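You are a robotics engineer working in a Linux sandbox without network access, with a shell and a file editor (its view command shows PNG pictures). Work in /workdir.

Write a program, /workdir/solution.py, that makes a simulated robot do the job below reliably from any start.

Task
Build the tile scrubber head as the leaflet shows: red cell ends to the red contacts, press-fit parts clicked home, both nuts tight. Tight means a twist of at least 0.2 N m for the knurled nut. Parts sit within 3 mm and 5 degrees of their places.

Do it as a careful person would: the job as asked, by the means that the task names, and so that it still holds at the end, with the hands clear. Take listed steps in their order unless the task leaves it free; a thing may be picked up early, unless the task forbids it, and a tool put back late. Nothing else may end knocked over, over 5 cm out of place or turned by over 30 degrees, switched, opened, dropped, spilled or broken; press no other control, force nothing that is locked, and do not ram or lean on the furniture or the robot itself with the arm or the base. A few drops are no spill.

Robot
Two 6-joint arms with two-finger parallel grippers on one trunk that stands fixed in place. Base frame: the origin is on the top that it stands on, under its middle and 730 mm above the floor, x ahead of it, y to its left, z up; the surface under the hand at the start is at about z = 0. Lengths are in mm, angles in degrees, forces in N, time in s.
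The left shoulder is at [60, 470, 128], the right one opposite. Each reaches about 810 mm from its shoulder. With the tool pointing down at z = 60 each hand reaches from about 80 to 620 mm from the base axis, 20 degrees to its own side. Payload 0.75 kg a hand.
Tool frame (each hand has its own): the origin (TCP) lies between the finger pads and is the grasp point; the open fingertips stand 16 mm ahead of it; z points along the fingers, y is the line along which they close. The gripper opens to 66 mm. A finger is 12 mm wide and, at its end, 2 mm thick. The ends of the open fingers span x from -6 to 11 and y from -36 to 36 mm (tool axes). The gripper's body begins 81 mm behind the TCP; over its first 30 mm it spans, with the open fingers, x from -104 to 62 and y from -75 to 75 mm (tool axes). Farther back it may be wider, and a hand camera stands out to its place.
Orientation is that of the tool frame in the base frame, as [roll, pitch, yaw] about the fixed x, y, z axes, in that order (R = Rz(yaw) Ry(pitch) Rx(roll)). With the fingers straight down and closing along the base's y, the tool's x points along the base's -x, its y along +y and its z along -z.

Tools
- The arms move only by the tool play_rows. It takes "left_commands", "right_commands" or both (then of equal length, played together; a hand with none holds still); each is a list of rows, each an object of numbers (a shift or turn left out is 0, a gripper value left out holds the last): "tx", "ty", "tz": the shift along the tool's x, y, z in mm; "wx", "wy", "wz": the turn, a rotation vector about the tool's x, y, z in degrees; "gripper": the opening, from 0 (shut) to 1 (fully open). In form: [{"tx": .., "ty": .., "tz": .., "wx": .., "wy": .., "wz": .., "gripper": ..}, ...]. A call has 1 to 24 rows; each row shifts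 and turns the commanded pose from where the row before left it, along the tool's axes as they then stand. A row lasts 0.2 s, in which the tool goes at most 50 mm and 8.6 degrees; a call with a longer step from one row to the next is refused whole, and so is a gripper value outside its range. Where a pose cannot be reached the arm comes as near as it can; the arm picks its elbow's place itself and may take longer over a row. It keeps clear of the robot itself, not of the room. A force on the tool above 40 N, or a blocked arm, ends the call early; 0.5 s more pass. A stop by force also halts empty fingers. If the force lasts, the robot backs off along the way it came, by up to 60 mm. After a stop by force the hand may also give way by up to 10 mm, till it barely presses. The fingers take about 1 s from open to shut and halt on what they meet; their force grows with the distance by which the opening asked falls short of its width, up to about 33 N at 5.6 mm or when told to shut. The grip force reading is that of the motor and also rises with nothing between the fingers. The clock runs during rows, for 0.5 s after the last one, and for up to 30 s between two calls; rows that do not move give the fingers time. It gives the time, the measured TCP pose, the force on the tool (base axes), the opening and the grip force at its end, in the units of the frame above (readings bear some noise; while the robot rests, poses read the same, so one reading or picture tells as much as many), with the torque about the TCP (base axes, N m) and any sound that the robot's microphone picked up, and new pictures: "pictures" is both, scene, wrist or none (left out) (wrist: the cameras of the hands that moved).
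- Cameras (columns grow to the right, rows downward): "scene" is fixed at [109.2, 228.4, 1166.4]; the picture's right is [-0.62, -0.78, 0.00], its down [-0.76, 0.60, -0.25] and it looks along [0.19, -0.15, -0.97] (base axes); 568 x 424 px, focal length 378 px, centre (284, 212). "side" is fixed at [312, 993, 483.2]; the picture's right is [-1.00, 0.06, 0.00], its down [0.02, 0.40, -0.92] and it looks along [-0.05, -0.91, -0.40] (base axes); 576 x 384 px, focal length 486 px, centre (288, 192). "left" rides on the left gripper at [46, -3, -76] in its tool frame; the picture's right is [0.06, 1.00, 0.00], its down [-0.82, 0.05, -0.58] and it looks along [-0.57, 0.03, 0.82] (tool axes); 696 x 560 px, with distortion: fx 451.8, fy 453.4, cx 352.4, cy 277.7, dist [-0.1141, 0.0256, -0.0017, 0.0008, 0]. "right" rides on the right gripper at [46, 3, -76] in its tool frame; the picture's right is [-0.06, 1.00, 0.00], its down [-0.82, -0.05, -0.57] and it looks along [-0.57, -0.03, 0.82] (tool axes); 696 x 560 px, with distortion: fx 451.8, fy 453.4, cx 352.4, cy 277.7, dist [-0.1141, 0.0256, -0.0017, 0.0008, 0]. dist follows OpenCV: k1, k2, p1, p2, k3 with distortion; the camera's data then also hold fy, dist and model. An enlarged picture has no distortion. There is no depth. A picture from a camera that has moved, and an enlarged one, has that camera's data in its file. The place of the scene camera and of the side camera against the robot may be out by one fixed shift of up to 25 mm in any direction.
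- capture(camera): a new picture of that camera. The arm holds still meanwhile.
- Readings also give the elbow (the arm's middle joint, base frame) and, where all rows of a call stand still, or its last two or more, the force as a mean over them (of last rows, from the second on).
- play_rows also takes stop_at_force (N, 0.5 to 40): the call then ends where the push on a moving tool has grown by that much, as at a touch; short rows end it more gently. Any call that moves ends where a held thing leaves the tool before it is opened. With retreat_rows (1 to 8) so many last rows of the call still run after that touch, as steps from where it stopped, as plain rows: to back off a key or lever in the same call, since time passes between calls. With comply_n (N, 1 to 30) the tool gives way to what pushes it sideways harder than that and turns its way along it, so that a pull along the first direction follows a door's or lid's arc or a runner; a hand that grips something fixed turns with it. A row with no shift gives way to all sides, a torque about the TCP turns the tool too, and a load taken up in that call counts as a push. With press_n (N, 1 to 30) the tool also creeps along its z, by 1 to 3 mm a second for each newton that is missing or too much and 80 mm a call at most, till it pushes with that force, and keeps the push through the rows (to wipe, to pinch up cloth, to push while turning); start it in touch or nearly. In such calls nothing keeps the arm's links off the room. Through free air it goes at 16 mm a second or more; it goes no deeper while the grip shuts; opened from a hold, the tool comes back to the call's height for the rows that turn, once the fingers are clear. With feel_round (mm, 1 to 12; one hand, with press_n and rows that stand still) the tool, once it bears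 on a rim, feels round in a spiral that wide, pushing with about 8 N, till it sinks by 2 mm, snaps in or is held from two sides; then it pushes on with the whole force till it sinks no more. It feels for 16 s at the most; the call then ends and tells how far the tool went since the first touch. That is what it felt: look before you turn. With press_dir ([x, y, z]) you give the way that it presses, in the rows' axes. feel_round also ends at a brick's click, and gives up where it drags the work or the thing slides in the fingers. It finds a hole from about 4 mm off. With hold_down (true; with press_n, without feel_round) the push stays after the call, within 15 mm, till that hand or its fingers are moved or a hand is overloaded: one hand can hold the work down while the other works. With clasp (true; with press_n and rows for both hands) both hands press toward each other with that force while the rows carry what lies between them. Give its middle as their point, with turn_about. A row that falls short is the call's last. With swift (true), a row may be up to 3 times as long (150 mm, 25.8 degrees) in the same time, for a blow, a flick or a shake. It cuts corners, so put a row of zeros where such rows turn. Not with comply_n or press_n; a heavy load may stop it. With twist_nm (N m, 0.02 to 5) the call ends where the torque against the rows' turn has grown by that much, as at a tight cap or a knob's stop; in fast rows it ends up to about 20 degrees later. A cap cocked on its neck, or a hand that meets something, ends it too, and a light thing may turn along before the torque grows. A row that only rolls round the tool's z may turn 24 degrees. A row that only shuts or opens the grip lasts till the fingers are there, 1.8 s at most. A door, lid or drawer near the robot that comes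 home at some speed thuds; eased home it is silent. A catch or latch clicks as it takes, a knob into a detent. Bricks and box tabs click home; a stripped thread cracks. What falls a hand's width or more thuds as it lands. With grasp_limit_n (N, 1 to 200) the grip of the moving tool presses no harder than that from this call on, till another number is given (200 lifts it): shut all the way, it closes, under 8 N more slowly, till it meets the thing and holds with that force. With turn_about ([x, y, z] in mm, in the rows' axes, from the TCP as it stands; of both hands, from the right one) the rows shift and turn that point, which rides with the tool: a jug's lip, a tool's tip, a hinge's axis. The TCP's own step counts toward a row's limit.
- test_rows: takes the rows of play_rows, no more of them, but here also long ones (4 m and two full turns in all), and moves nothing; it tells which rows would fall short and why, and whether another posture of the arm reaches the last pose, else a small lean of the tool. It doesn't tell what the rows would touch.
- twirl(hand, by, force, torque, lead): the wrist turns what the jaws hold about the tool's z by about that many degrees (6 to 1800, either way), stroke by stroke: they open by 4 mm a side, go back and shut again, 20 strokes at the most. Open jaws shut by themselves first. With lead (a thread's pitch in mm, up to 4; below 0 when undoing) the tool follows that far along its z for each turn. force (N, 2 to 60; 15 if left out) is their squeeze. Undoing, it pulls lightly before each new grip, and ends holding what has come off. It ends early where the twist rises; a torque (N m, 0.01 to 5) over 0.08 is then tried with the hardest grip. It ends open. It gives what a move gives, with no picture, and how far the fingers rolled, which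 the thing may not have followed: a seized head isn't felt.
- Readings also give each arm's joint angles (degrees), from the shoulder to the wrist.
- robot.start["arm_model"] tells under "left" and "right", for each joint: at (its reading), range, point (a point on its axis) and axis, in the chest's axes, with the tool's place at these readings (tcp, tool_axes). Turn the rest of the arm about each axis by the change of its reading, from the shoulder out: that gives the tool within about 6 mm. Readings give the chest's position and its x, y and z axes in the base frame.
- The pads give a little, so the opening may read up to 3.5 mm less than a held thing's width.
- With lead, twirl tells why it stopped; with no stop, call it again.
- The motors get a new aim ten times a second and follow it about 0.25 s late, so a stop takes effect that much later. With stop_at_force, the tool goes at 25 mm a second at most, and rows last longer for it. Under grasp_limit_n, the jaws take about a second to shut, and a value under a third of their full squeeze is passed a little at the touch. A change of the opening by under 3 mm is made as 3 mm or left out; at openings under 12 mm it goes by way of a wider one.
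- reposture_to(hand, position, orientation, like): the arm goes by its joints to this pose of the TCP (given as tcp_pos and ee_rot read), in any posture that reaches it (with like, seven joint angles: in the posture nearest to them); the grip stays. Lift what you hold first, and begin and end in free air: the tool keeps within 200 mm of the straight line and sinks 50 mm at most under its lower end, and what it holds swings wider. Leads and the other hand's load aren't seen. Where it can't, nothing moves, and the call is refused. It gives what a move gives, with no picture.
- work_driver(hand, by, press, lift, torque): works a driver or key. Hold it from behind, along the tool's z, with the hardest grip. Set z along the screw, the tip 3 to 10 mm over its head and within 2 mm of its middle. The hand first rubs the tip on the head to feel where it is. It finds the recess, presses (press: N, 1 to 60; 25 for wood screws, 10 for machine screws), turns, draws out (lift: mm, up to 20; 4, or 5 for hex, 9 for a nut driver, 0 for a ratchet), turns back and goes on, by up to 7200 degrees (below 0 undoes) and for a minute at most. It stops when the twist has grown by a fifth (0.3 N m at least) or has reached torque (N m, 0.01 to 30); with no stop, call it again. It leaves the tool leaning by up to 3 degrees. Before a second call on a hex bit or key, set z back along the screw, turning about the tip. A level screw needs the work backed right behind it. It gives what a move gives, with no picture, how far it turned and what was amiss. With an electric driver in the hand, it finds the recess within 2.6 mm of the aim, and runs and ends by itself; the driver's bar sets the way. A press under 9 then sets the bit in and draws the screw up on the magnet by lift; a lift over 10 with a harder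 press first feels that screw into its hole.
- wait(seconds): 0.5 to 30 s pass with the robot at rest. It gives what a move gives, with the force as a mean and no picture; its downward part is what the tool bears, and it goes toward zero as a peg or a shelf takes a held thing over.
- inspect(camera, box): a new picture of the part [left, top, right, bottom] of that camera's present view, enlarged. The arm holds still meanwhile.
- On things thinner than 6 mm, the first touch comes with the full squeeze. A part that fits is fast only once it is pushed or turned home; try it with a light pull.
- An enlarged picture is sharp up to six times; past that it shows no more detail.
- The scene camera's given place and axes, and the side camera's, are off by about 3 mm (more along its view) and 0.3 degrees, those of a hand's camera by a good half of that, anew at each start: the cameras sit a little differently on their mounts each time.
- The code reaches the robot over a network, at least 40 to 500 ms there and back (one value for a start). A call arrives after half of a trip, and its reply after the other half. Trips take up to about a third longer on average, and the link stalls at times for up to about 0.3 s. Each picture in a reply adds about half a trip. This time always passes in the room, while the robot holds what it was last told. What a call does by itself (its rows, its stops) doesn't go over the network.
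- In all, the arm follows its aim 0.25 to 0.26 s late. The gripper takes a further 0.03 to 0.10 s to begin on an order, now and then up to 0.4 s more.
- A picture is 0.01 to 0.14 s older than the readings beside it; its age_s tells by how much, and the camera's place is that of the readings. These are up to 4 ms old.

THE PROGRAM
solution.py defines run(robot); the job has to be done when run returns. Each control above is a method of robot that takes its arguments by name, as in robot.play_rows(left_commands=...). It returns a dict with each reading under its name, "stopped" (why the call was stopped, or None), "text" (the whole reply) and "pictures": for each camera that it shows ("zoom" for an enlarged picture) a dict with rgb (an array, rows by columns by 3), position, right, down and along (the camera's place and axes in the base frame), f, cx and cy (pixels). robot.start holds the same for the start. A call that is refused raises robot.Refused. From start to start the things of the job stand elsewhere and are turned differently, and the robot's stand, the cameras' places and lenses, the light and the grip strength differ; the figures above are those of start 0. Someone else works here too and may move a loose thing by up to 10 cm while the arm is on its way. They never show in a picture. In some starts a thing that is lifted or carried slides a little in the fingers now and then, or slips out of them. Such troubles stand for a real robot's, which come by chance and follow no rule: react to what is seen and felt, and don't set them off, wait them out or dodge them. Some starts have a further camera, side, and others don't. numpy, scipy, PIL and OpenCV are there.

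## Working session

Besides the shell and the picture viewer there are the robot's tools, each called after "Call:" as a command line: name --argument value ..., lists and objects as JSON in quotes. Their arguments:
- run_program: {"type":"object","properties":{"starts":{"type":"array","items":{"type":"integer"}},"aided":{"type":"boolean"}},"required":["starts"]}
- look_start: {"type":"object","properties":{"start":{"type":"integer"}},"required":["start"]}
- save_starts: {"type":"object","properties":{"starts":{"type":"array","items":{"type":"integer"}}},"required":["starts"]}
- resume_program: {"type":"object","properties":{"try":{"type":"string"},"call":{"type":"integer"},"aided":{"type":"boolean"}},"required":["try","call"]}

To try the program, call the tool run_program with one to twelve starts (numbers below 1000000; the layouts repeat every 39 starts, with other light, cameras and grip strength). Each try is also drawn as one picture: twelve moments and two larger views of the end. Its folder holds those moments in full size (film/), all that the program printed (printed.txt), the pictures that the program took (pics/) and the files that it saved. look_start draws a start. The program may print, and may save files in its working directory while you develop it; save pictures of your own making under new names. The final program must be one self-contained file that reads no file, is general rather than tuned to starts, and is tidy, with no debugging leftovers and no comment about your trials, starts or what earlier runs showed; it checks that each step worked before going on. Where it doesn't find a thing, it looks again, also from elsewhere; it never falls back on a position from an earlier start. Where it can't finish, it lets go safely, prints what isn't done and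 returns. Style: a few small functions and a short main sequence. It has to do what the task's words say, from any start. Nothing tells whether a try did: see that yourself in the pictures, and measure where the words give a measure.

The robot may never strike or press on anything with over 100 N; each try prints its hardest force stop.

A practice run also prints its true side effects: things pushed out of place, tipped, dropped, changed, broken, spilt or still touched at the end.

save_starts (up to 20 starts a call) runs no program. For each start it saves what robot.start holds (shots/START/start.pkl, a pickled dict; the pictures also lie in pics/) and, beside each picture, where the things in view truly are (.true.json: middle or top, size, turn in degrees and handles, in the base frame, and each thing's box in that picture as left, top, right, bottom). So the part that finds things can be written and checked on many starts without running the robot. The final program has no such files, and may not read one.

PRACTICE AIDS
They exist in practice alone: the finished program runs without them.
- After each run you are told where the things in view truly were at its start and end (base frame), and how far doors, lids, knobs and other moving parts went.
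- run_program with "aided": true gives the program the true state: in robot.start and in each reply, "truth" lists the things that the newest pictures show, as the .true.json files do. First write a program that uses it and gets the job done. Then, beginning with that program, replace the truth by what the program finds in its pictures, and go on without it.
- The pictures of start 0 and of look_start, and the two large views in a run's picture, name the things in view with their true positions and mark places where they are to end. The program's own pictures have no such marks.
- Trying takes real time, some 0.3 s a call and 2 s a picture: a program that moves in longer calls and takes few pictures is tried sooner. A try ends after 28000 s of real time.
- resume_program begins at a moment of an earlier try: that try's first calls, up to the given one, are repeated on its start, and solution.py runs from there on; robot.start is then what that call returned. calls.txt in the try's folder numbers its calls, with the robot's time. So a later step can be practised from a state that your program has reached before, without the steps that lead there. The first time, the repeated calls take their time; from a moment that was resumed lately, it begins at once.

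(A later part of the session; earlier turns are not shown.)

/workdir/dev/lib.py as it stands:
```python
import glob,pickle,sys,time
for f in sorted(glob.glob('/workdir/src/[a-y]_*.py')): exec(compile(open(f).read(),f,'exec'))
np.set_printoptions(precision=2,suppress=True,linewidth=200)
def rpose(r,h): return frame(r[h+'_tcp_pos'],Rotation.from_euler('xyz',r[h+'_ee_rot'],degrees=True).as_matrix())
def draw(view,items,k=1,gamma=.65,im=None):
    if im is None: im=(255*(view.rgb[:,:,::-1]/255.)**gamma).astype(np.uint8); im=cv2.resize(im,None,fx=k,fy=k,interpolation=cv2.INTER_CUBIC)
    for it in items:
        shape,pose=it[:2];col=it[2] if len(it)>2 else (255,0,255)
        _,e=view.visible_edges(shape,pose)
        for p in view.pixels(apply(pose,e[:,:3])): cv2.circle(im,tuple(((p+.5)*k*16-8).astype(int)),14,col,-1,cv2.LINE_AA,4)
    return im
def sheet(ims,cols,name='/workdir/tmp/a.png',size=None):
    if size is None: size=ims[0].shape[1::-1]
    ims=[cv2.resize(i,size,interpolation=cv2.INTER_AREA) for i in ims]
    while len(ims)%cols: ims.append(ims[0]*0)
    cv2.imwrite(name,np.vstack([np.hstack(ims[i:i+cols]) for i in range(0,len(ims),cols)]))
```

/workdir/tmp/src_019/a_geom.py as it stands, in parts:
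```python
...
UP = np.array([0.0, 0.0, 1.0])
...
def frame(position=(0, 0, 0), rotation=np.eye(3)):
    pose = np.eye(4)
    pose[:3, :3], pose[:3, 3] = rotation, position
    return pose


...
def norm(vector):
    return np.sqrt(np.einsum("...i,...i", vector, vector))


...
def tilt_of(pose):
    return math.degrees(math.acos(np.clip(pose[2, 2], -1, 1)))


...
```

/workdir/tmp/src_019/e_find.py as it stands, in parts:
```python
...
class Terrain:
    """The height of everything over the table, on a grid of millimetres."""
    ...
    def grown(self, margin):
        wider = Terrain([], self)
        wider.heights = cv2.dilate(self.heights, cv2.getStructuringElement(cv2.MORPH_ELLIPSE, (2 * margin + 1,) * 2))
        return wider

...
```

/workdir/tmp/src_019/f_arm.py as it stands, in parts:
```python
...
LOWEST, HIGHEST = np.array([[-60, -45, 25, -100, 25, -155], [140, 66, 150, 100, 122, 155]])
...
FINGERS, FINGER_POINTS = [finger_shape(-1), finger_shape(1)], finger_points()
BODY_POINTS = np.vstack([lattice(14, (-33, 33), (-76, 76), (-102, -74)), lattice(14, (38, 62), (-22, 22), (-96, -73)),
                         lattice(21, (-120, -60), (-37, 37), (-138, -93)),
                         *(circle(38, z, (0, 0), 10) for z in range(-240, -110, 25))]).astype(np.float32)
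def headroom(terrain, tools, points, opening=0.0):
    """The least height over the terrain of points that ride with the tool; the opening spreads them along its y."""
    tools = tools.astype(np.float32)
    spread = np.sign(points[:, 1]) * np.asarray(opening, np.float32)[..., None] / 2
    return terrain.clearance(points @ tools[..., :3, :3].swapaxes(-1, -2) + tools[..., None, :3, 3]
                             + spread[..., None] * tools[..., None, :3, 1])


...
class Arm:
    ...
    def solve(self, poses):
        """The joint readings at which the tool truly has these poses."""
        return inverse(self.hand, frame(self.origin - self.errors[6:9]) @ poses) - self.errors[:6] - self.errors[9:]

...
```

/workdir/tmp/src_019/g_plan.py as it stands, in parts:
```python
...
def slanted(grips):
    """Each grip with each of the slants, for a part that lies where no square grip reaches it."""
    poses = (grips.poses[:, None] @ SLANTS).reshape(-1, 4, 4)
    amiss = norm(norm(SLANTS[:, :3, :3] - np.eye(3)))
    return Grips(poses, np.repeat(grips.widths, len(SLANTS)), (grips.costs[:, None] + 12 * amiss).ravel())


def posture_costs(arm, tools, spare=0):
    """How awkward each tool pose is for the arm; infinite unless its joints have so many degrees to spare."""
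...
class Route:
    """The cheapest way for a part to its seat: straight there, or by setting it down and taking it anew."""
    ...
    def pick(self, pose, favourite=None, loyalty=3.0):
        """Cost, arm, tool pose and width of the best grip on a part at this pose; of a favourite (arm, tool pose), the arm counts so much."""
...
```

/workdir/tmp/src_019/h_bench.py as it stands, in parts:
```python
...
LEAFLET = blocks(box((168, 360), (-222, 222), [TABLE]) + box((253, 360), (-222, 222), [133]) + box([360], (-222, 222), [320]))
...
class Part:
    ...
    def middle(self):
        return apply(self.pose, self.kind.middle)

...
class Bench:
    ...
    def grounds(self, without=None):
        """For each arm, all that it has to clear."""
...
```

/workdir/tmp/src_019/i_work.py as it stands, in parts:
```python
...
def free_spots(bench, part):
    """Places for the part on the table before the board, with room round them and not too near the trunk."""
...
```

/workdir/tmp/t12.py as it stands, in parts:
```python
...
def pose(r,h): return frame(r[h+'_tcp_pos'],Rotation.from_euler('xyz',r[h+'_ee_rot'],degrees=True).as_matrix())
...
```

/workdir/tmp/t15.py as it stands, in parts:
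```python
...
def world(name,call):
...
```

Call:
run_program --starts '[60,67,39,41,43,32,33,34,35,36,37,38]'

```text
start 60: the program ran to its end; ended at 1463 s after 618 calls; force stops 9, the hardest at 40 N; side effects: none; picture: runs/019_start60/film.png
truly, at the start (base frame, mm): sole plate middle [289.0, 295.0, 29.0], turned -10.0 degrees; idler gear middle [455.0, 340.0, 25.0], turned -90.0 degrees; drive gear middle [458.0, 180.0, 42.0], turned -90.0 degrees; driving disc middle [325.0, -210.0, 25.0], turned -90.0 degrees; brush ring middle [475.0, -210.0, 32.0], turned -90.0 degrees; idler gear middle [484.0, 410.0, 25.0], turned 171.0 degrees; drive gear middle [458.0, 263.0, 42.0], turned -90.0 degrees; driving disc middle [381.0, -370.0, 25.0], turned -125.0 degrees; brush ring middle [529.0, -362.0, 32.0], turned 5.0 degrees; motor middle [552.0, 363.0, 31.0], turned 117.0 degrees; pinion middle [555.0, 504.0, 8.0], turned 142.0 degrees; control module middle [525.0, -65.0, 30.0], turned -90.0 degrees; fuse middle [367.0, 161.0, 24.0], turned 60.0 degrees; battery cell middle [272.0, 65.0, 30.0], turned -90.0 degrees; knurled nut middle [225.0, -11.0, 12.0], turned -108.0 degrees; brush lock middle [532.0, 185.0, 25.0], turned -90.0 degrees
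truly, at the end (base frame, mm): sole plate middle [396.0, 7.0, 86.0], turned -90.0 degrees; idler gear middle [395.0, 24.0, 67.0], turned -85.0 degrees; drive gear middle [395.0, 66.0, 84.0], turned -44.0 degrees; driving disc middle [395.0, 66.0, 91.0], turned 165.0 degrees; brush ring middle [394.0, 65.0, 102.0], turned -152.0 degrees; idler gear middle [395.0, -12.0, 67.0], turned 109.0 degrees; drive gear middle [395.0, -54.0, 84.0], turned 42.0 degrees; driving disc middle [395.0, -54.0, 91.0], turned 133.0 degrees; brush ring middle [395.0, -54.0, 102.0], turned 37.0 degrees; motor middle [422.0, 24.0, 46.0], turned 176.0 degrees; pinion middle [422.0, 24.0, 66.0], turned -154.0 degrees; control module middle [439.0, -49.0, 57.0], turned -90.0 degrees; fuse middle [439.0, 84.0, 57.0], turned -90.0 degrees; battery cell middle [352.0, 61.0, 56.0], turned -90.0 degrees; knurled nut middle [339.0, 6.0, 87.0], turned 4.0 degrees; brush lock middle [395.0, 66.0, 107.0], turned 136.0 degrees
Setback: the part has moved
Setback: the part is not where it was seen
Setback: the part has swung in the fingers
Setback: the part is stuck
All parts are fitted and both nuts are tight.

start 67: the program ran to its end; ended at 1150 s after 471 calls; force stops 1, the hardest at 40 N; side effects: none; picture: runs/019_start67/film.png
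truly, at the start (base frame, mm): sole plate middle [194.0, 256.0, 29.0], turned 170.0 degrees; idler gear middle [405.0, 290.0, 25.0], turned -90.0 degrees; drive gear middle [298.0, 113.0, 42.0], turned -85.0 degrees; driving disc middle [275.0, -260.0, 25.0], turned -90.0 degrees; brush ring middle [425.0, -260.0, 32.0], turned -90.0 degrees; idler gear middle [383.0, 381.0, 25.0], turned 42.0 degrees; drive gear middle [502.0, 214.0, 42.0], turned 105.0 degrees; driving disc middle [334.0, -420.0, 25.0], turned 136.0 degrees; brush ring middle [493.0, -452.0, 32.0], turned 79.0 degrees; motor middle [475.0, 290.0, 40.0], turned -90.0 degrees; pinion middle [350.0, 441.0, 8.0], turned -59.0 degrees; control module middle [475.0, -115.0, 30.0], turned -90.0 degrees; fuse middle [476.0, -40.0, 24.0], turned 35.0 degrees; battery cell middle [222.0, 15.0, 30.0], turned -90.0 degrees; knurled nut middle [200.0, 127.0, 24.0], turned 36.0 degrees; brush lock middle [482.0, 135.0, 25.0], turned -90.0 degrees
truly, at the end (base frame, mm): sole plate middle [345.0, -47.0, 86.0], turned 90.0 degrees; idler gear middle [344.0, -28.0, 67.0], turned -116.0 degrees; drive gear middle [344.0, 14.0, 84.0], turned -121.0 degrees; driving disc middle [344.0, 13.0, 91.0], turned -76.0 degrees; brush ring middle [344.0, 14.0, 102.0], turned -42.0 degrees; idler gear middle [344.0, -63.0, 67.0], turned -123.0 degrees; drive gear middle [344.0, -106.0, 84.0], turned 64.0 degrees; driving disc middle [344.0, -106.0, 91.0], turned 75.0 degrees; brush ring middle [344.0, -106.0, 102.0], turned -147.0 degrees; motor middle [371.0, -28.0, 46.0], turned 120.0 degrees; pinion middle [371.0, -28.0, 66.0], turned 22.0 degrees; control module middle [388.0, -101.0, 57.0], turned -90.0 degrees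; fuse middle [388.0, 32.0, 57.0], turned 90.0 degrees; battery cell middle [301.0, 9.0, 56.0], turned -90.0 degrees; knurled nut middle [288.0, -46.0, 87.0], turned -85.0 degrees; brush lock middle [344.0, 14.0, 107.0], turned 150.0 degrees
All parts are fitted and both nuts are tight.

start 39: the program ran to its end; ended at 1849 s after 879 calls; force stops 56, the hardest at 53 N; side effects: none; picture: runs/019_start39/film.png
truly, at the start (base frame, mm): sole plate middle [266.0, 377.0, 29.0], turned 83.0 degrees; idler gear middle [455.0, 340.0, 25.0], turned -90.0 degrees; drive gear middle [458.0, 180.0, 42.0], turned -90.0 degrees; driving disc middle [325.0, -210.0, 25.0], turned -90.0 degrees; brush ring middle [475.0, -210.0, 32.0], turned -90.0 degrees; idler gear middle [533.0, 254.0, 25.0], turned 176.0 degrees; drive gear middle [458.0, 263.0, 42.0], turned -90.0 degrees; driving disc middle [231.0, -373.0, 24.0], turned -7.0 degrees; brush ring middle [513.0, -366.0, 32.0], turned 145.0 degrees; motor middle [531.0, 352.0, 31.0], turned -170.0 degrees; pinion middle [507.0, 436.0, 25.0], turned -136.0 degrees; control module middle [536.0, 1.0, 30.0], turned 92.0 degrees; fuse middle [506.0, 177.0, 24.0], turned -62.0 degrees; battery cell middle [272.0, 65.0, 30.0], turned -90.0 degrees; knurled nut middle [393.0, 439.0, 24.0], turned 100.0 degrees; brush lock middle [376.0, 193.0, 25.0], turned -137.0 degrees
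truly, at the end (base frame, mm): sole plate middle [395.0, 5.0, 86.0], turned -90.0 degrees; idler gear middle [394.0, -12.0, 67.0], turned -124.0 degrees; drive gear middle [394.0, 66.0, 84.0], turned 139.0 degrees; driving disc middle [394.0, 65.0, 91.0], turned 165.0 degrees; brush ring middle [394.0, 64.0, 102.0], turned 179.0 degrees; idler gear middle [394.0, 24.0, 67.0], turned 132.0 degrees; drive gear middle [394.0, -54.0, 84.0], turned 45.0 degrees; driving disc middle [394.0, -54.0, 91.0], turned -112.0 degrees; brush ring middle [394.0, -54.0, 102.0], turned -172.0 degrees; motor middle [421.0, 24.0, 46.0], turned -165.0 degrees; pinion middle [421.0, 24.0, 66.0], turned 22.0 degrees; control module middle [438.0, -50.0, 57.0], turned 90.0 degrees; fuse middle [438.0, 84.0, 57.0], turned 89.0 degrees; battery cell middle [351.0, 61.0, 56.0], turned -90.0 degrees; knurled nut middle [450.0, 6.0, 87.0], turned -176.0 degrees; brush lock middle [394.0, 66.0, 107.0], turned 103.0 degrees
Setback: stopped in row 2 (right hand): the force on the tool passed its limit at 40 N (the readings are from after the stop); the commanded pose is now the measured one
Setback: the part does not click home
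Setback: the part does not click home
Setback: the fingers missed the part
Setback: the part does not click home
Setback: the part does not click home
Setback: the part is stuck
Setback: the part does not click home
Setback: the part is stuck
All parts are fitted and both nuts are tight.

start 41: the program ran to its end; ended at 1874 s after 660 calls; force stops 5, the hardest at 48 N; side effects: none; picture: runs/019_start41/film.png
truly, at the start (base frame, mm): sole plate middle [335.0, 310.0, 29.0], turned -90.0 degrees; idler gear middle [223.0, 292.0, 17.0], turned 156.0 degrees; drive gear middle [458.0, 180.0, 42.0], turned -90.0 degrees; driving disc middle [325.0, -210.0, 25.0], turned -90.0 degrees; brush ring middle [475.0, -210.0, 32.0], turned -90.0 degrees; idler gear middle [456.0, 463.0, 19.0], turned -105.0 degrees; drive gear middle [468.0, 276.0, 42.0], turned 83.0 degrees; driving disc middle [325.0, -355.0, 25.0], turned -90.0 degrees; brush ring middle [486.0, -438.0, 32.0], turned -35.0 degrees; motor middle [514.0, 498.0, 14.0], turned 120.0 degrees; pinion middle [496.0, 387.0, 25.0], turned 20.0 degrees; control module middle [540.0, 19.0, 30.0], turned -8.0 degrees; fuse middle [321.0, 162.0, 24.0], turned -49.0 degrees; battery cell middle [272.0, 65.0, 30.0], turned -90.0 degrees; knurled nut middle [220.0, 48.0, 12.0], turned 89.0 degrees; brush lock middle [532.0, 185.0, 25.0], turned -90.0 degrees
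truly, at the end (base frame, mm): sole plate middle [393.0, 5.0, 86.0], turned 90.0 degrees; idler gear middle [393.0, 22.0, 67.0], turned -32.0 degrees; drive gear middle [393.0, 64.0, 84.0], turned 30.0 degrees; driving disc middle [393.0, 65.0, 91.0], turned 163.0 degrees; brush ring middle [393.0, 64.0, 102.0], turned 73.0 degrees; idler gear middle [393.0, -14.0, 67.0], turned 89.0 degrees; drive gear middle [393.0, -56.0, 84.0], turned -76.0 degrees; driving disc middle [393.0, -56.0, 91.0], turned -30.0 degrees; brush ring middle [392.0, -55.0, 102.0], turned 102.0 degrees; motor middle [421.0, 22.0, 46.0], turned 4.0 degrees; pinion middle [421.0, 22.0, 66.0], turned 112.0 degrees; control module middle [438.0, -51.0, 58.0], turned -90.0 degrees; fuse middle [438.0, 82.0, 57.0], turned 90.0 degrees; battery cell middle [351.0, 59.0, 56.0], turned -90.0 degrees; knurled nut middle [338.0, 4.0, 87.0], turned -67.0 degrees; brush lock middle [393.0, 64.0, 107.0], turned -45.0 degrees
Setback: stopped in row 13 (left hand): the force on the tool passed its limit at 46 N (the readings are from after the stop); the commanded pose is now the measured one
Setback: stopped in row 12 (left hand): the force on the tool passed its limit at 41 N (the readings are from after the stop); the commanded pose is now the measured one
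Setback: the fingers missed the part
Setback: stopped in row 14 (left hand): the force on the tool passed its limit at 40 N (the readings are from after the stop); the commanded pose is now the measured one
Setback: stopped in row 12 (left hand): the force on the tool passed its limit at 48 N (the readings are from after the stop); the commanded pose is now the measured one
All parts are fitted and both nuts are tight.

start 43: the program ran to its end; ended at 1868 s after 797 calls; force stops 3, the hardest at 40 N; side effects: none; picture: runs/019_start43/film.png
truly, at the start (base frame, mm): sole plate middle [259.0, 338.0, 29.0], turned -166.0 degrees; idler gear middle [455.0, 340.0, 25.0], turned -90.0 degrees; drive gear middle [458.0, 180.0, 42.0], turned -90.0 degrees; driving disc middle [325.0, -210.0, 25.0], turned -90.0 degrees; brush ring middle [475.0, -210.0, 32.0], turned -90.0 degrees; idler gear middle [450.0, 485.0, 8.0], turned 40.0 degrees; drive gear middle [458.0, 263.0, 42.0], turned -90.0 degrees; driving disc middle [277.0, -396.0, 25.0], turned -54.0 degrees; brush ring middle [458.0, -453.0, 30.0], turned 36.0 degrees; motor middle [549.0, 398.0, 31.0], turned -117.0 degrees; pinion middle [516.0, 472.0, 8.0], turned -173.0 degrees; control module middle [533.0, 8.0, 30.0], turned -113.0 degrees; fuse middle [363.0, 163.0, 24.0], turned 101.0 degrees; battery cell middle [272.0, 65.0, 30.0], turned -90.0 degrees; knurled nut middle [299.0, 169.0, 24.0], turned -89.0 degrees; brush lock middle [532.0, 185.0, 25.0], turned -90.0 degrees
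truly, at the end (base frame, mm): sole plate middle [395.0, 6.0, 86.0], turned 90.0 degrees; idler gear middle [396.0, 23.0, 67.0], turned 103.0 degrees; drive gear middle [395.0, 65.0, 84.0], turned 15.0 degrees; driving disc middle [395.0, 66.0, 91.0], turned 60.0 degrees; brush ring middle [395.0, 65.0, 102.0], turned -166.0 degrees; idler gear middle [396.0, -13.0, 67.0], turned 73.0 degrees; drive gear middle [395.0, -55.0, 84.0], turned 47.0 degrees; brush ring middle [395.0, -55.0, 102.0], turned -38.0 degrees; motor middle [422.0, 23.0, 46.0], turned 155.0 degrees; pinion middle [422.0, 23.0, 66.0], turned 69.0 degrees; control module middle [439.0, -50.0, 58.0], turned -90.0 degrees; fuse middle [439.0, 83.0, 57.0], turned 90.0 degrees; battery cell middle [352.0, 60.0, 57.0], turned -90.0 degrees; knurled nut middle [451.0, 5.0, 87.0], turned 132.0 degrees; brush lock middle [395.0, 65.0, 107.0], turned 120.0 degrees; battery cell middle [352.0, -50.0, 56.0], turned -90.0 degrees
Setback: the part has moved
Setback: the part has moved
Setback: the part has moved
Setback: the part does not go into its seat
Setback: the part does not go into its seat
Setback: the part is not where it was seen
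All parts are fitted and both nuts are tight.

start 32: the program ran to its end; ended at 1628 s after 572 calls; force stops 5, the hardest at 40 N; side effects: none; picture: runs/019_start32/film.png
truly, at the start (base frame, mm): sole plate middle [296.0, 319.0, 29.0], turned -179.0 degrees; idler gear middle [285.0, 134.0, 25.0], turned -7.0 degrees; drive gear middle [458.0, 180.0, 42.0], turned -90.0 degrees; driving disc middle [325.0, -210.0, 25.0], turned -90.0 degrees; brush ring middle [475.0, -210.0, 32.0], turned -90.0 degrees; idler gear middle [534.0, 390.0, 25.0], turned 108.0 degrees; drive gear middle [474.0, 309.0, 42.0], turned 110.0 degrees; driving disc middle [232.0, -369.0, 25.0], turned -102.0 degrees; brush ring middle [522.0, -404.0, 32.0], turned -88.0 degrees; motor middle [421.0, 442.0, 31.0], turned -153.0 degrees; pinion middle [527.0, 440.0, 25.0], turned 119.0 degrees; control module middle [525.0, -65.0, 30.0], turned -90.0 degrees; fuse middle [531.0, 100.0, 24.0], turned -39.0 degrees; battery cell middle [272.0, 65.0, 30.0], turned -90.0 degrees; knurled nut middle [225.0, 209.0, 12.0], turned -160.0 degrees; brush lock middle [532.0, 185.0, 25.0], turned -90.0 degrees
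truly, at the end (base frame, mm): sole plate middle [395.0, 7.0, 86.0], turned 89.0 degrees; idler gear middle [395.0, 24.0, 67.0], turned 45.0 degrees; drive gear middle [395.0, 66.0, 84.0], turned -60.0 degrees; driving disc middle [395.0, 66.0, 91.0], turned 165.0 degrees; brush ring middle [395.0, 66.0, 102.0], turned 49.0 degrees; idler gear middle [395.0, -12.0, 67.0], turned 57.0 degrees; drive gear middle [394.0, -52.0, 85.0], turned -129.0 degrees; driving disc middle [394.0, -52.0, 91.0], turned 73.0 degrees; brush ring middle [394.0, -52.0, 102.0], turned -12.0 degrees; motor middle [422.0, 24.0, 46.0], turned -114.0 degrees; pinion middle [422.0, 24.0, 66.0], turned -22.0 degrees; control module middle [439.0, -49.0, 57.0], turned -90.0 degrees; fuse middle [439.0, 84.0, 57.0], turned -90.0 degrees; battery cell middle [352.0, 61.0, 57.0], turned -90.0 degrees; knurled nut middle [339.0, 6.0, 87.0], turned -88.0 degrees; brush lock middle [395.0, 66.0, 107.0], turned -152.0 degrees
Setback: the part did not stay in its seat
Setback: the part does not come to rest over its seat
All parts are fitted and both nuts are tight.

start 33: the program ran to its end; ended at 1280 s after 516 calls; force stops 1, the hardest at 40 N; side effects: none; picture: runs/019_start33/film.png
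truly, at the start (base frame, mm): sole plate middle [195.0, 271.0, 29.0], turned -43.0 degrees; idler gear middle [423.0, 327.0, 25.0], turned -15.0 degrees; drive gear middle [401.0, 127.0, 42.0], turned -75.0 degrees; driving disc middle [275.0, -260.0, 25.0], turned -90.0 degrees; brush ring middle [425.0, -260.0, 32.0], turned -90.0 degrees; idler gear middle [429.0, 416.0, 17.0], turned 144.0 degrees; drive gear middle [408.0, 213.0, 42.0], turned -90.0 degrees; driving disc middle [219.0, -431.0, 25.0], turned -70.0 degrees; brush ring middle [475.0, -465.0, 32.0], turned 156.0 degrees; motor middle [494.0, 278.0, 31.0], turned 169.0 degrees; pinion middle [506.0, 364.0, 25.0], turned 40.0 degrees; control module middle [475.0, -115.0, 30.0], turned -90.0 degrees; fuse middle [475.0, 25.0, 30.0], turned -90.0 degrees; battery cell middle [222.0, 15.0, 30.0], turned -90.0 degrees; knurled nut middle [174.0, 40.0, 11.0], turned -56.0 degrees; brush lock middle [482.0, 135.0, 25.0], turned -90.0 degrees
truly, at the end (base frame, mm): sole plate middle [343.0, -44.0, 86.0], turned -90.0 degrees; idler gear middle [343.0, -27.0, 67.0], turned -62.0 degrees; drive gear middle [344.0, 15.0, 84.0], turned -51.0 degrees; driving disc middle [343.0, 15.0, 91.0], turned -74.0 degrees; brush ring middle [343.0, 14.0, 102.0], turned -46.0 degrees; idler gear middle [343.0, -63.0, 67.0], turned -61.0 degrees; drive gear middle [344.0, -105.0, 84.0], turned 14.0 degrees; driving disc middle [343.0, -105.0, 91.0], turned -25.0 degrees; brush ring middle [343.0, -105.0, 102.0], turned 155.0 degrees; motor middle [371.0, -27.0, 46.0], turned 138.0 degrees; pinion middle [371.0, -27.0, 66.0], turned -19.0 degrees; control module middle [388.0, -101.0, 57.0], turned 90.0 degrees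; fuse middle [388.0, 33.0, 57.0], turned -90.0 degrees; battery cell middle [301.0, 10.0, 56.0], turned -91.0 degrees; knurled nut middle [288.0, -45.0, 87.0], turned 23.0 degrees; brush lock middle [344.0, 15.0, 107.0], turned -180.0 degrees
Setback: the part did not stay in its seat
All parts are fitted and both nuts are tight.

start 34: the program ran to its end; ended at 1264 s after 481 calls; force stops 2, the hardest at 42 N; side effects: none; picture: runs/019_start34/film.png
truly, at the start (base frame, mm): sole plate middle [335.0, 260.0, 29.0], turned -90.0 degrees; idler gear middle [455.0, 290.0, 25.0], turned -90.0 degrees; drive gear middle [458.0, 130.0, 42.0], turned -90.0 degrees; driving disc middle [319.0, -244.0, 25.0], turned 11.0 degrees; brush ring middle [475.0, -260.0, 32.0], turned -90.0 degrees; idler gear middle [480.0, 348.0, 25.0], turned 14.0 degrees; drive gear middle [450.0, 221.0, 42.0], turned -10.0 degrees; driving disc middle [228.0, -403.0, 23.0], turned 15.0 degrees; brush ring middle [532.0, -473.0, 32.0], turned 26.0 degrees; motor middle [525.0, 290.0, 40.0], turned -90.0 degrees; pinion middle [448.0, 403.0, 25.0], turned -84.0 degrees; control module middle [539.0, -127.0, 30.0], turned 86.0 degrees; fuse middle [525.0, 25.0, 30.0], turned -90.0 degrees; battery cell middle [272.0, 15.0, 30.0], turned -90.0 degrees; knurled nut middle [222.0, 128.0, 13.0], turned -72.0 degrees; brush lock middle [532.0, 135.0, 25.0], turned -90.0 degrees
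truly, at the end (base frame, mm): sole plate middle [395.0, -46.0, 86.0], turned 89.0 degrees; idler gear middle [393.0, -27.0, 67.0], turned -127.0 degrees; drive gear middle [394.0, 14.0, 84.0], turned -94.0 degrees; driving disc middle [395.0, 14.0, 91.0], turned -93.0 degrees; brush ring middle [395.0, 14.0, 102.0], turned 179.0 degrees; idler gear middle [393.0, -64.0, 67.0], turned 116.0 degrees; drive gear middle [394.0, -105.0, 84.0], turned 94.0 degrees; driving disc middle [393.0, -105.0, 91.0], turned -106.0 degrees; brush ring middle [393.0, -104.0, 102.0], turned -47.0 degrees; motor middle [421.0, -28.0, 46.0], turned -58.0 degrees; pinion middle [421.0, -28.0, 66.0], turned -116.0 degrees; battery cell middle [351.0, 9.0, 56.0], turned -90.0 degrees; knurled nut middle [338.0, -46.0, 87.0], turned 13.0 degrees; brush lock middle [394.0, 14.0, 107.0], turned -105.0 degrees; battery cell middle [351.0, -101.0, 56.0], turned -90.0 degrees; knurled nut middle [450.0, -46.0, 87.0], turned 166.0 degrees
All parts are fitted and both nuts are tight.

start 35: the program ran to its end; ended at 1619 s after 606 calls; force stops 4, the hardest at 40 N; side effects: none; picture: runs/019_start35/film.png
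truly, at the start (base frame, mm): sole plate middle [272.0, 343.0, 29.0], turned -173.0 degrees; idler gear middle [470.0, 362.0, 25.0], turned -99.0 degrees; drive gear middle [443.0, 182.0, 42.0], turned 154.0 degrees; driving disc middle [325.0, -210.0, 25.0], turned -90.0 degrees; brush ring middle [475.0, -210.0, 32.0], turned -90.0 degrees; idler gear middle [444.0, 463.0, 18.0], turned 117.0 degrees; drive gear middle [458.0, 263.0, 42.0], turned -90.0 degrees; driving disc middle [264.0, -358.0, 25.0], turned -70.0 degrees; brush ring middle [553.0, -395.0, 32.0], turned -70.0 degrees; motor middle [533.0, 364.0, 31.0], turned 39.0 degrees; pinion middle [514.0, 438.0, 25.0], turned -65.0 degrees; control module middle [525.0, -65.0, 30.0], turned -90.0 degrees; fuse middle [348.0, 164.0, 24.0], turned 24.0 degrees; battery cell middle [272.0, 65.0, 30.0], turned -90.0 degrees; knurled nut middle [226.0, 69.0, 12.0], turned 108.0 degrees; brush lock middle [532.0, 185.0, 25.0], turned -90.0 degrees
truly, at the end (base frame, mm): sole plate middle [393.0, 8.0, 86.0], turned 90.0 degrees; idler gear middle [394.0, 25.0, 67.0], turned -18.0 degrees; drive gear middle [394.0, 67.0, 84.0], turned -105.0 degrees; driving disc middle [394.0, 67.0, 91.0], turned 105.0 degrees; brush ring middle [394.0, 66.0, 102.0], turned -166.0 degrees; idler gear middle [394.0, -11.0, 67.0], turned 12.0 degrees; drive gear middle [394.0, -53.0, 84.0], turned 124.0 degrees; driving disc middle [394.0, -52.0, 91.0], turned -101.0 degrees; brush ring middle [393.0, -53.0, 102.0], turned -145.0 degrees; motor middle [421.0, 25.0, 46.0], turned 164.0 degrees; pinion middle [421.0, 25.0, 66.0], turned 158.0 degrees; control module middle [438.0, -49.0, 57.0], turned -90.0 degrees;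 fuse middle [438.0, 84.0, 57.0], turned -90.0 degrees; battery cell middle [351.0, 62.0, 56.0], turned -90.0 degrees; knurled nut middle [338.0, 7.0, 87.0], turned -135.0 degrees; brush lock middle [394.0, 67.0, 107.0], turned -16.0 degrees
Setback: the part has moved
Setback: the part has skidded off its seat
Setback: the part is stuck
Setback: the part has skidded off its seat
All parts are fitted and both nuts are tight.

start 36: the program ran to its end; ended at 1525 s after 560 calls; force stops 3, the hardest at 40 N; side effects: none; picture: runs/019_start36/film.png
truly, at the start (base frame, mm): sole plate middle [251.0, 346.0, 29.0], turned 68.0 degrees; idler gear middle [460.0, 321.0, 25.0], turned -87.0 degrees; drive gear middle [458.0, 180.0, 42.0], turned -90.0 degrees; driving disc middle [325.0, -210.0, 25.0], turned -90.0 degrees; brush ring middle [475.0, -210.0, 32.0], turned -90.0 degrees; idler gear middle [435.0, 463.0, 19.0], turned 159.0 degrees; drive gear middle [458.0, 263.0, 42.0], turned -90.0 degrees; driving disc middle [280.0, -357.0, 25.0], turned 155.0 degrees; brush ring middle [477.0, -450.0, 31.0], turned -51.0 degrees; motor middle [534.0, 372.0, 31.0], turned -96.0 degrees; pinion middle [553.0, 438.0, 25.0], turned 35.0 degrees; control module middle [525.0, -65.0, 30.0], turned -90.0 degrees; fuse middle [533.0, 50.0, 24.0], turned -139.0 degrees; battery cell middle [272.0, 65.0, 30.0], turned -90.0 degrees; knurled nut middle [222.0, 119.0, 10.0], turned -144.0 degrees; brush lock middle [532.0, 185.0, 25.0], turned -90.0 degrees
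truly, at the end (base frame, mm): sole plate middle [398.0, 10.0, 86.0], turned -90.0 degrees; idler gear middle [397.0, 28.0, 67.0], turned -31.0 degrees; drive gear middle [397.0, 70.0, 84.0], turned -106.0 degrees; driving disc middle [397.0, 69.0, 91.0], turned 165.0 degrees; brush ring middle [397.0, 69.0, 102.0], turned 46.0 degrees; idler gear middle [397.0, -8.0, 67.0], turned -32.0 degrees; drive gear middle [398.0, -50.0, 84.0], turned 11.0 degrees; brush ring middle [397.0, -51.0, 102.0], turned -129.0 degrees; motor middle [424.0, 28.0, 46.0], turned -174.0 degrees; pinion middle [424.0, 28.0, 66.0], turned 67.0 degrees; control module middle [441.0, -45.0, 57.0], turned -90.0 degrees; fuse middle [441.0, 88.0, 57.0], turned -90.0 degrees; battery cell middle [354.0, 65.0, 56.0], turned -90.0 degrees; knurled nut middle [341.0, 10.0, 87.0], turned -80.0 degrees; brush lock middle [397.0, 70.0, 107.0], turned -104.0 degrees; battery cell middle [354.0, -45.0, 56.0], turned -90.0 degrees
Setback: stopped in row 1 (right hand): the force on the tool passed its limit at 40 N (the readings are from after the stop); the commanded pose is now the measured one
Setback: the part did not stay in its seat
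Setback: the part has skidded off its seat
Setback: the part is stuck
All parts are fitted and both nuts are tight.

start 37: the program ran to its end; ended at 715 s after 215 calls; force stops 0; side effects: none; picture: runs/019_start37/film.png
truly, at the start (base frame, mm): sole plate middle [282.0, 372.0, 29.0], turned -15.0 degrees; idler gear middle [455.0, 340.0, 25.0], turned -90.0 degrees; drive gear middle [458.0, 180.0, 42.0], turned -90.0 degrees; driving disc middle [325.0, -210.0, 25.0], turned -90.0 degrees; brush ring middle [475.0, -210.0, 32.0], turned -90.0 degrees; idler gear middle [521.0, 471.0, 16.0], turned -53.0 degrees; drive gear middle [458.0, 263.0, 42.0], turned -90.0 degrees; driving disc middle [325.0, -355.0, 25.0], turned -90.0 degrees; brush ring middle [468.0, -443.0, 32.0], turned -38.0 degrees; motor middle [542.0, 384.0, 31.0], turned 137.0 degrees; pinion middle [488.0, 391.0, 25.0], turned 109.0 degrees; control module middle [537.0, -15.0, 30.0], turned 172.0 degrees; fuse middle [530.0, 38.0, 24.0], turned -147.0 degrees; battery cell middle [272.0, 65.0, 30.0], turned -90.0 degrees; knurled nut middle [279.0, 180.0, 24.0], turned 81.0 degrees; brush lock middle [532.0, 185.0, 25.0], turned -90.0 degrees
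truly, at the end (base frame, mm): sole plate middle [282.0, 372.0, 29.0], turned -15.0 degrees; idler gear middle [455.0, 340.0, 25.0], turned -90.0 degrees; drive gear middle [458.0, 180.0, 42.0], turned -90.0 degrees; driving disc middle [325.0, -210.0, 25.0], turned -90.0 degrees; brush ring middle [475.0, -210.0, 32.0], turned -90.0 degrees; idler gear middle [521.0, 471.0, 16.0], turned -53.0 degrees; drive gear middle [458.0, 263.0, 42.0], turned -90.0 degrees; driving disc middle [325.0, -355.0, 25.0], turned -90.0 degrees; brush ring middle [468.0, -443.0, 32.0], turned -38.0 degrees; motor middle [542.0, 384.0, 31.0], turned 137.0 degrees; pinion middle [488.0, 391.0, 25.0], turned 109.0 degrees; control module middle [537.0, -15.0, 30.0], turned 172.0 degrees; fuse middle [530.0, 38.0, 24.0], turned -147.0 degrees; battery cell middle [272.0, 65.0, 30.0], turned -90.0 degrees; knurled nut middle [279.0, 180.0, 24.0], turned 81.0 degrees; brush lock middle [532.0, 185.0, 25.0], turned -90.0 degrees
Setback: no hand can take the part where it lies
Setback: no hand can take the part where it lies
Setback: no hand can take the part where it lies
Setback: no hand can take the part where it lies
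Setback: no hand can take the part where it lies
Setback: no hand can take the part where it lies
Setback: no hand can take the part where it lies
Setback: no hand can take the part where it lies
Setback: no hand can take the part where it lies
Setback: no hand can take the part where it lies
Setback: no hand can take the part where it lies
Setback: no hand can take the part where it lies
Not done: fuse, control module, motor, cell, cell, idler gear, idler gear, pinion, drive gear, drive gear, sole plate, knurled nut, knurled nut, driving disc, driving disc, brush ring, brush ring, brush lock, brush lock

start 38: the program ran to its end; ended at 1314 s after 494 calls; force stops 0; side effects: none; picture: runs/019_start38/film.png
truly, at the start (base frame, mm): sole plate middle [233.0, 273.0, 29.0], turned 119.0 degrees; idler gear middle [405.0, 290.0, 25.0], turned -90.0 degrees; drive gear middle [408.0, 130.0, 42.0], turned -90.0 degrees; driving disc middle [275.0, -260.0, 25.0], turned -90.0 degrees; brush ring middle [425.0, -260.0, 32.0], turned -90.0 degrees; idler gear middle [442.0, 367.0, 25.0], turned 0.0 degrees; drive gear middle [416.0, 196.0, 42.0], turned 177.0 degrees; driving disc middle [275.0, -405.0, 25.0], turned -90.0 degrees; brush ring middle [462.0, -503.0, 30.0], turned -99.0 degrees; motor middle [475.0, 305.0, 31.0], turned -132.0 degrees; pinion middle [387.0, 456.0, 8.0], turned 155.0 degrees; control module middle [475.0, -115.0, 30.0], turned -90.0 degrees; fuse middle [487.0, -34.0, 24.0], turned -87.0 degrees; battery cell middle [222.0, 15.0, 30.0], turned -90.0 degrees; knurled nut middle [133.0, 3.0, 7.0], turned 86.0 degrees; brush lock middle [482.0, 135.0, 25.0], turned -90.0 degrees
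truly, at the end (base frame, mm): sole plate middle [343.0, -45.0, 86.0], turned -90.0 degrees; idler gear middle [343.0, -28.0, 67.0], turned -123.0 degrees; drive gear middle [343.0, 14.0, 84.0], turned -174.0 degrees; driving disc middle [343.0, 14.0, 91.0], turned -60.0 degrees; brush ring middle [343.0, 14.0, 102.0], turned 165.0 degrees; idler gear middle [343.0, -64.0, 67.0], turned -35.0 degrees; drive gear middle [343.0, -105.0, 84.0], turned -73.0 degrees; driving disc middle [344.0, -105.0, 91.0], turned -164.0 degrees; brush ring middle [343.0, -105.0, 102.0], turned -157.0 degrees; motor middle [371.0, -28.0, 46.0], turned 168.0 degrees; pinion middle [371.0, -28.0, 66.0], turned -153.0 degrees; control module middle [388.0, -101.0, 57.0], turned -90.0 degrees; fuse middle [388.0, 32.0, 57.0], turned 90.0 degrees; battery cell middle [301.0, 9.0, 57.0], turned -90.0 degrees; knurled nut middle [400.0, -46.0, 87.0], turned -67.0 degrees; brush lock middle [343.0, 14.0, 107.0], turned 135.0 degrees
Setback: no hand can take the part where it lies
All parts are fitted and both nuts are tight.
```

```bash
cd /workdir; for s in 60 67 39 41 43 32 33 34 35 36 37 38; do f=runs/019_start$s/trace.txt; echo "== $s snaps $(grep HEARD $f | grep -o snap | wc -l) pops $(grep HEARD $f | grep -o pop | wc -l) other $(grep HEARD $f | grep -vE 'snap|pop' | wc -l) $(grep ' END ' $f | cut -c1-45)"; awk '/ PART /{p=$4" "$5} /SETBACK/{if($0!~/in dip|in press/)print "   "p": "$0}' $f | cut -c1-130 | head -12; done
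```

```text
== 60 snaps 8 pops 0 other 0  618 1462.8 END cpu 233 wall 9359 [[[-0.05, -
   1 control:   64  177.8 SETBACK in pick the part has moved
   7 pinion:  204  533.9 SETBACK in approach the part is not where it was seen
   18 brush:  585 1397.8 SETBACK in measure the part has swung in the fingers
   18 brush:  588 1411.7 SETBACK in lift the part is stuck
== 67 snaps 8 pops 0 other 0  471 1150.2 END cpu 167 wall 6715 [[[0.0, -2.
== 39 snaps 8 pops 0 other 0  879 1849.4 END cpu 381 wall 11558 [[[-0.13, 
   1 control:   71  178.7 SETBACK in let_go stopped in row 2 (right hand): the force on the tool passed its limit at 40 N (the rea
   1 control:  114  246.2 SETBACK in tamp the part does not click home
   1 control:  157  315.6 SETBACK in tamp the part does not click home
   1 control:  186  370.8 SETBACK in pick the fingers missed the part
   1 control:  264  540.7 SETBACK in tamp the part does not click home
   1 control:  307  610.3 SETBACK in tamp the part does not click home
   1 control:  333  659.2 SETBACK in lift the part is stuck
   1 control:  375  727.3 SETBACK in tamp the part does not click home
   1 control:  403  787.7 SETBACK in lift the part is stuck
== 41 snaps 8 pops 0 other 0  660 1873.6 END cpu 322 wall 10330 [[[-0.11, 
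   0 fuse:   29  102.5 SETBACK in pick stopped in row 13 (left hand): the force on the tool passed its limit at 46 N (the reading
   0 fuse:   51  167.1 SETBACK in pick stopped in row 12 (left hand): the force on the tool passed its limit at 41 N (the reading
   0 fuse:   82  252.5 SETBACK in pick the fingers missed the part
   0 fuse:  103  314.4 SETBACK in pick stopped in row 14 (left hand): the force on the tool passed its limit at 40 N (the reading
   0 fuse:  124  375.0 SETBACK in pick stopped in row 12 (left hand): the force on the tool passed its limit at 48 N (the reading
== 43 snaps 8 pops 0 other 0  797 1867.6 END cpu 289 wall 9996 [[[-0.14, -
   7 pinion:  225  626.3 SETBACK in pick the part has moved
   7 pinion:  242  660.1 SETBACK in pick the part has moved
   11 knurled:  358  910.8 SETBACK in pick the part has moved
   12 knurled:  495 1205.0 SETBACK in enter the part does not go into its seat
   12 knurled:  518 1274.4 SETBACK in enter the part does not go into its seat
   12 knurled:  556 1344.0 SETBACK in approach the part is not where it was seen
== 32 snaps 8 pops 0 other 0  572 1627.5 END cpu 212 wall 9995 [[[-0.21, -
   11 knurled:  283  829.7 SETBACK in insert the part did not stay in its seat
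   14 driving:  498 1381.7 SETBACK in line_up the part does not come to rest over its seat
== 33 snaps 8 pops 0 other 0  516 1279.8 END cpu 194 wall 7863 [[[-0.11, -
   3 cell:  133  348.1 SETBACK in insert the part did not stay in its seat
== 34 snaps 8 pops 0 other 0  481 1264.4 END cpu 174 wall 7550 [[[-0.16, -
== 35 snaps 8 pops 0 other 0  606 1618.6 END cpu 261 wall 9817 [[[-0.22, -
   0 fuse:   29   94.0 SETBACK in pick the part has moved
   1 control:   98  260.3 SETBACK in insert the part has skidded off its seat
   1 control:  101  270.8 SETBACK in lift the part is stuck
   4 cell:  191  528.0 SETBACK in slide_home the part does not go down its seat
   7 pinion:  238  681.2 SETBACK in insert the part has skidded off its seat
== 36 snaps 8 pops 0 other 0  560 1524.9 END cpu 197 wall 8618 [[[-0.09, -
   12 knurled:  406 1125.9 SETBACK in roll stopped in row 1 (right hand): the force on the tool passed its limit at 40 N (the read
   16 brush:  480 1328.3 SETBACK in insert the part did not stay in its seat
   18 brush:  529 1451.7 SETBACK in insert the part has skidded off its seat
   18 brush:  532 1465.5 SETBACK in lift the part is stuck
== 37 snaps 0 pops 0 other 0  215  714.5 END cpu 305 wall 1936 [[[-0.14, -
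   0 fuse:   26  101.2 SETBACK in approach no hand can take the part where it lies
   0 fuse:   43  155.3 SETBACK in approach no hand can take the part where it lies
   0 fuse:   60  211.1 SETBACK in approach no hand can take the part where it lies
   0 fuse:   77  265.0 SETBACK in approach no hand can take the part where it lies
   0 fuse:   94  319.9 SETBACK in approach no hand can take the part where it lies
   0 fuse:  111  374.1 SETBACK in approach no hand can take the part where it lies
   0 fuse:  128  428.0 SETBACK in approach no hand can take the part where it lies
   0 fuse:  145  483.2 SETBACK in approach no hand can take the part where it lies
   0 fuse:  162  538.9 SETBACK in approach no hand can take the part where it lies
   0 fuse:  179  593.7 SETBACK in approach no hand can take the part where it lies
   0 fuse:  196  649.9 SETBACK in approach no hand can take the part where it lies
   0 fuse:  213  705.0 SETBACK in approach no hand can take the part where it lies
== 38 snaps 8 pops 0 other 0  494 1313.6 END cpu 186 wall 7375 [[[-0.14, -
   18 brush:  459 1233.2 SETBACK in approach no hand can take the part where it lies
```

```bash
cd /workdir; sed -n '/PART 0/,$p' runs/019_start37/trace.txt | head -24 | cut -c1-170; python3 dev/ev.py 019:37:$(grep " sight" runs/019_start37/trace.txt | head -3 | awk '{printf "%s%s",(NR>1?",":""),$1}') full
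```

```text
  22   82.8 PART 0 fuse cpu 29
  25   97.4 overlook [135.7  31.4   6.9] 190 left
  25   97.4   sight fuse True T m1.81 s0.71 tilt 90 [136.7  28.9   6.9] moved [ 1.  -2.6 -0. ] turned -0 arm [ 0.3 -0.6  1.4 -0.2 -0.1  0. ]
  26  101.2 overlook [136.7  28.9   6.9] 190 left
  26  101.2   sight fuse True T m1.81 s0.71 tilt 90 [136.3  28.6   6.9] moved [-0.4 -0.3  0.1] turned -0 arm [ 0.1 -0.3  0.  -0.1 -0.   0. ]
  26  101.2 SETBACK in approach no hand can take the part where it lies
  27  106.4   let go 74 w66.1
  40  118.3 survey origin [383.7   7.3  17. ] missing [] inside [] scene moved [-0.  0.  0.  0. -0.  0.]
  40  118.3 PART 0 fuse cpu 53
  42  151.5 overlook [135.7  31.4   6.9] 190 left
  42  151.5   sight fuse True T m1.74 s0.68 tilt 90 [137.5  28.2   6.8] moved [ 1.8 -3.3 -0.1] turned -0 arm [ 0.6 -0.6  1.9 -0.2 -0.2  0. ]
  43  155.3 overlook [137.5  28.2   6.8] 190 left
  43  155.3   sight fuse True T m1.83 s0.71 tilt 90 [136.9  28.5   7. ] moved [-0.6  0.3  0.1] turned -0 arm [ 0.  -0.1 -0.2 -0.1  0.   0. ]
  43  155.3 SETBACK in approach no hand can take the part where it lies
  44  160.4   let go 74 w66.1
  57  172.1 survey origin [383.7   7.3  17. ] missing [] inside [] scene moved [-0.  0.  0.  0. -0. -0.]
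  57  172.1 PART 0 fuse cpu 78
  59  207.2 overlook [135.7  31.4   6.9] 190 left
  59  207.2   sight fuse True T m1.81 s0.72 tilt 90 [137.2  28.7   6.9] moved [ 1.5 -2.7 -0. ] turned -0 arm [ 0.2 -0.1  1.1 -0.2 -0.1  0. ]
  60  211.1 overlook [137.2  28.7   6.9] 190 left
  60  211.1   sight fuse True T m1.80 s0.70 tilt 90 [137.1  28.4   6.9] moved [-0.1 -0.4  0.1] turned -0 arm [-0.  -0.1  0.1 -0.1 -0.   0. ]
  60  211.1 SETBACK in approach no hand can take the part where it lies
  61  216.2   let go 74 w66.1
  74  228.0 survey origin [383.7   7.3  17. ] missing [] inside [] scene moved [-0. -0.  0.  0. -0.  0.]
```

View /workdir/tmp/a.png

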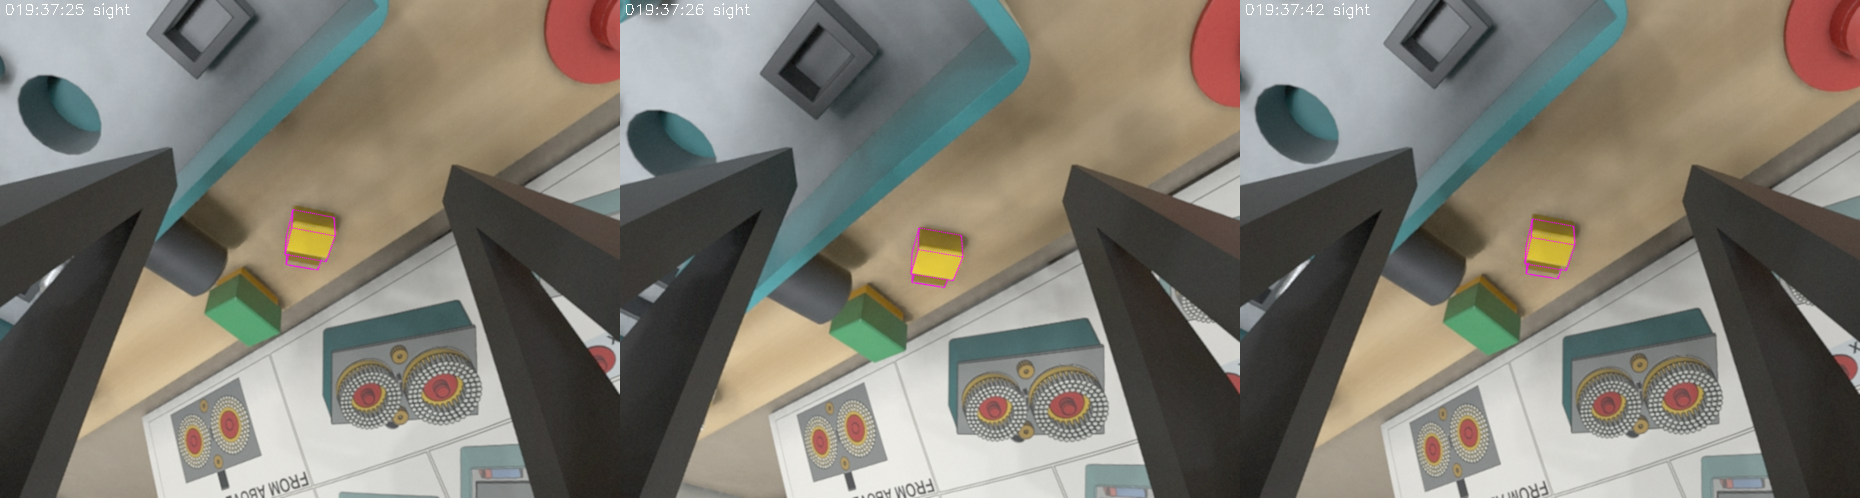

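```bash
cd /workdir; cat > tmp/t22.py <<'E'
exec(open('/workdir/tmp/t15.py').read())
R,e,b,part=world(sys.argv[1],int(sys.argv[2]));b.leaflet=LEAFLET,frame((0,float(sys.argv[3]) if len(sys.argv)>3 else 0,0))
seat=next(s for s in b.seats if s.kind is part.kind and not s.part);K=part.kind
route=Route(seat,b.grounds(part),free_spots(b,part));print(part.middle,part.pose[:3,2],b.origin)
print([(p.kind.name,p.middle.round()) for p in b.loose if p is not part and norm(p.middle-part.middle)<120])
print('pick',route.pick(part.pose)[0])
for name,grips in (('square',route.grips),('slanted',slanted(route.grips))):
  for a in b.arms:
    G=route.grounds[a];T=(part.pose@K.spins[:,None]@grips.poses).reshape(-1,4,4);W=np.tile(grips.widths,len(K.spins))
    u=(T[:,2,2]<-.46)&(np.abs(T[:,2,1])<.36);T,W=T[u],W[u];own=Terrain([(K.rough,part.pose)]).grown(2)
    o=np.minimum(headroom(own,T,FINGER_POINTS,W+12),headroom(own,T,BODY_POINTS))>-.3
    p=np.isfinite(posture_costs(a,T));p2=np.isfinite(posture_costs(a,frame(30*UP)@T));f=headroom(G.tight,T,FINGER_POINTS,W+10);bo=headroom(G.roomy,T,BODY_POINTS)
    print(name,a.hand,len(T),'own',o.sum(),'post',(o&p).sum(),'above',(o&p&p2).sum(),'fing',(o&p&p2&(f>-.3)).sum(),'body',(o&p&p2&(bo>-.3)).sum(),'all',(o&p&p2&(bo>-.3)&(f>-.3)).sum())
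    m=o&(f>-.3)&(bo>-.3)
    if m.any():
        q=a.solve(T[m]);i=np.argsort(-np.minimum(q-LOWEST,HIGHEST-q).min(axis=1))[:3];print('    clear:',m.sum(),[(q[k].round(),W[m][k],round(180-tilt_of(T[m][k]))) for k in i])
    m=o&p&p2&(f>-.3)
    if m.any(): i=np.argsort(-bo[m])[:3];print('    body:',[(a.solve(T[m][k]).round(),round(float(bo[m][k])),W[m][k],round(180-tilt_of(T[m][k]))) for k in i])
E
python3 tmp/t22.py 019:37 26 | sed 's/array//g; s/np.float64//g' | cut -c1-260
```

```text
[136.29  28.61   6.95] [-0.55  0.84  0.  ] [383.7    7.34  17.  ]
[('control module', ([142., -20.,  13.]))]
pick inf
square left 340 own 300 post 36 above 33 fing 4 body 9 all 4
    clear: 42 [(([ 41.,  51.,  49.,   6.,  59., -22.]), np.int64(20), 22), (([ 42.,  56.,  37.,   3.,  73., -20.]), np.int64(20), 15), (([ 42.,  57.,  36.,   3.,  73., -20.]), np.int64(20), 15)]
    body: [(([ 42.,  56.,  37.,   3.,  73., -20.]), 17, np.int64(20), 15), (([ 42.,  58.,  32.,   3.,  75., -20.]), 17, np.int64(20), 15), (([ 42.,  57.,  36.,   3.,  73., -20.]), 13, np.int64(20), 15)]
square right 340 own 300 post 24 above 20 fing 0 body 0 all 0
    clear: 42 [(([ 53.,  67.,  20., -22., 101., 108.]), np.int64(20), 22), (([ 51.,  66.,  20., -15.,  99., 107.]), np.int64(20), 15), (([ 51.,  67.,  20., -15.,  99., 107.]), np.int64(20), 15)]
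slanted left 7316 own 5736 post 1223 above 1139 fing 218 body 242 all 97
    clear: 386 [(([ 37.,  46.,  61.,  24.,  51., -59.]), np.int64(20), 31), (([ 37.,  46.,  61.,  24.,  51., -49.]), np.int64(20), 31), (([ 32.,  47.,  63.,  43.,  52., -68.]), np.int64(20), 42)]
    body: [(([ 37.,  51.,  48.,  18.,  64., -41.]), 21, np.int64(20), 24), (([ 38.,  53.,  45.,  17.,  65., -41.]), 21, np.int64(20), 24), (([ 38.,  54.,  42.,  17.,  67., -40.]), 20, np.int64(20), 24)]
slanted right 7316 own 5736 post 415 above 394 fing 0 body 0 all 0
    clear: 386 [(([ 55.,  70.,  20., -32., 114., 120.]), np.int64(20), 38), (([ 56.,  70.,  20., -32., 114., 120.]), np.int64(20), 38), (([ 54.,  70.,  20., -29., 122., 121.]), np.int64(20), 42)]
```

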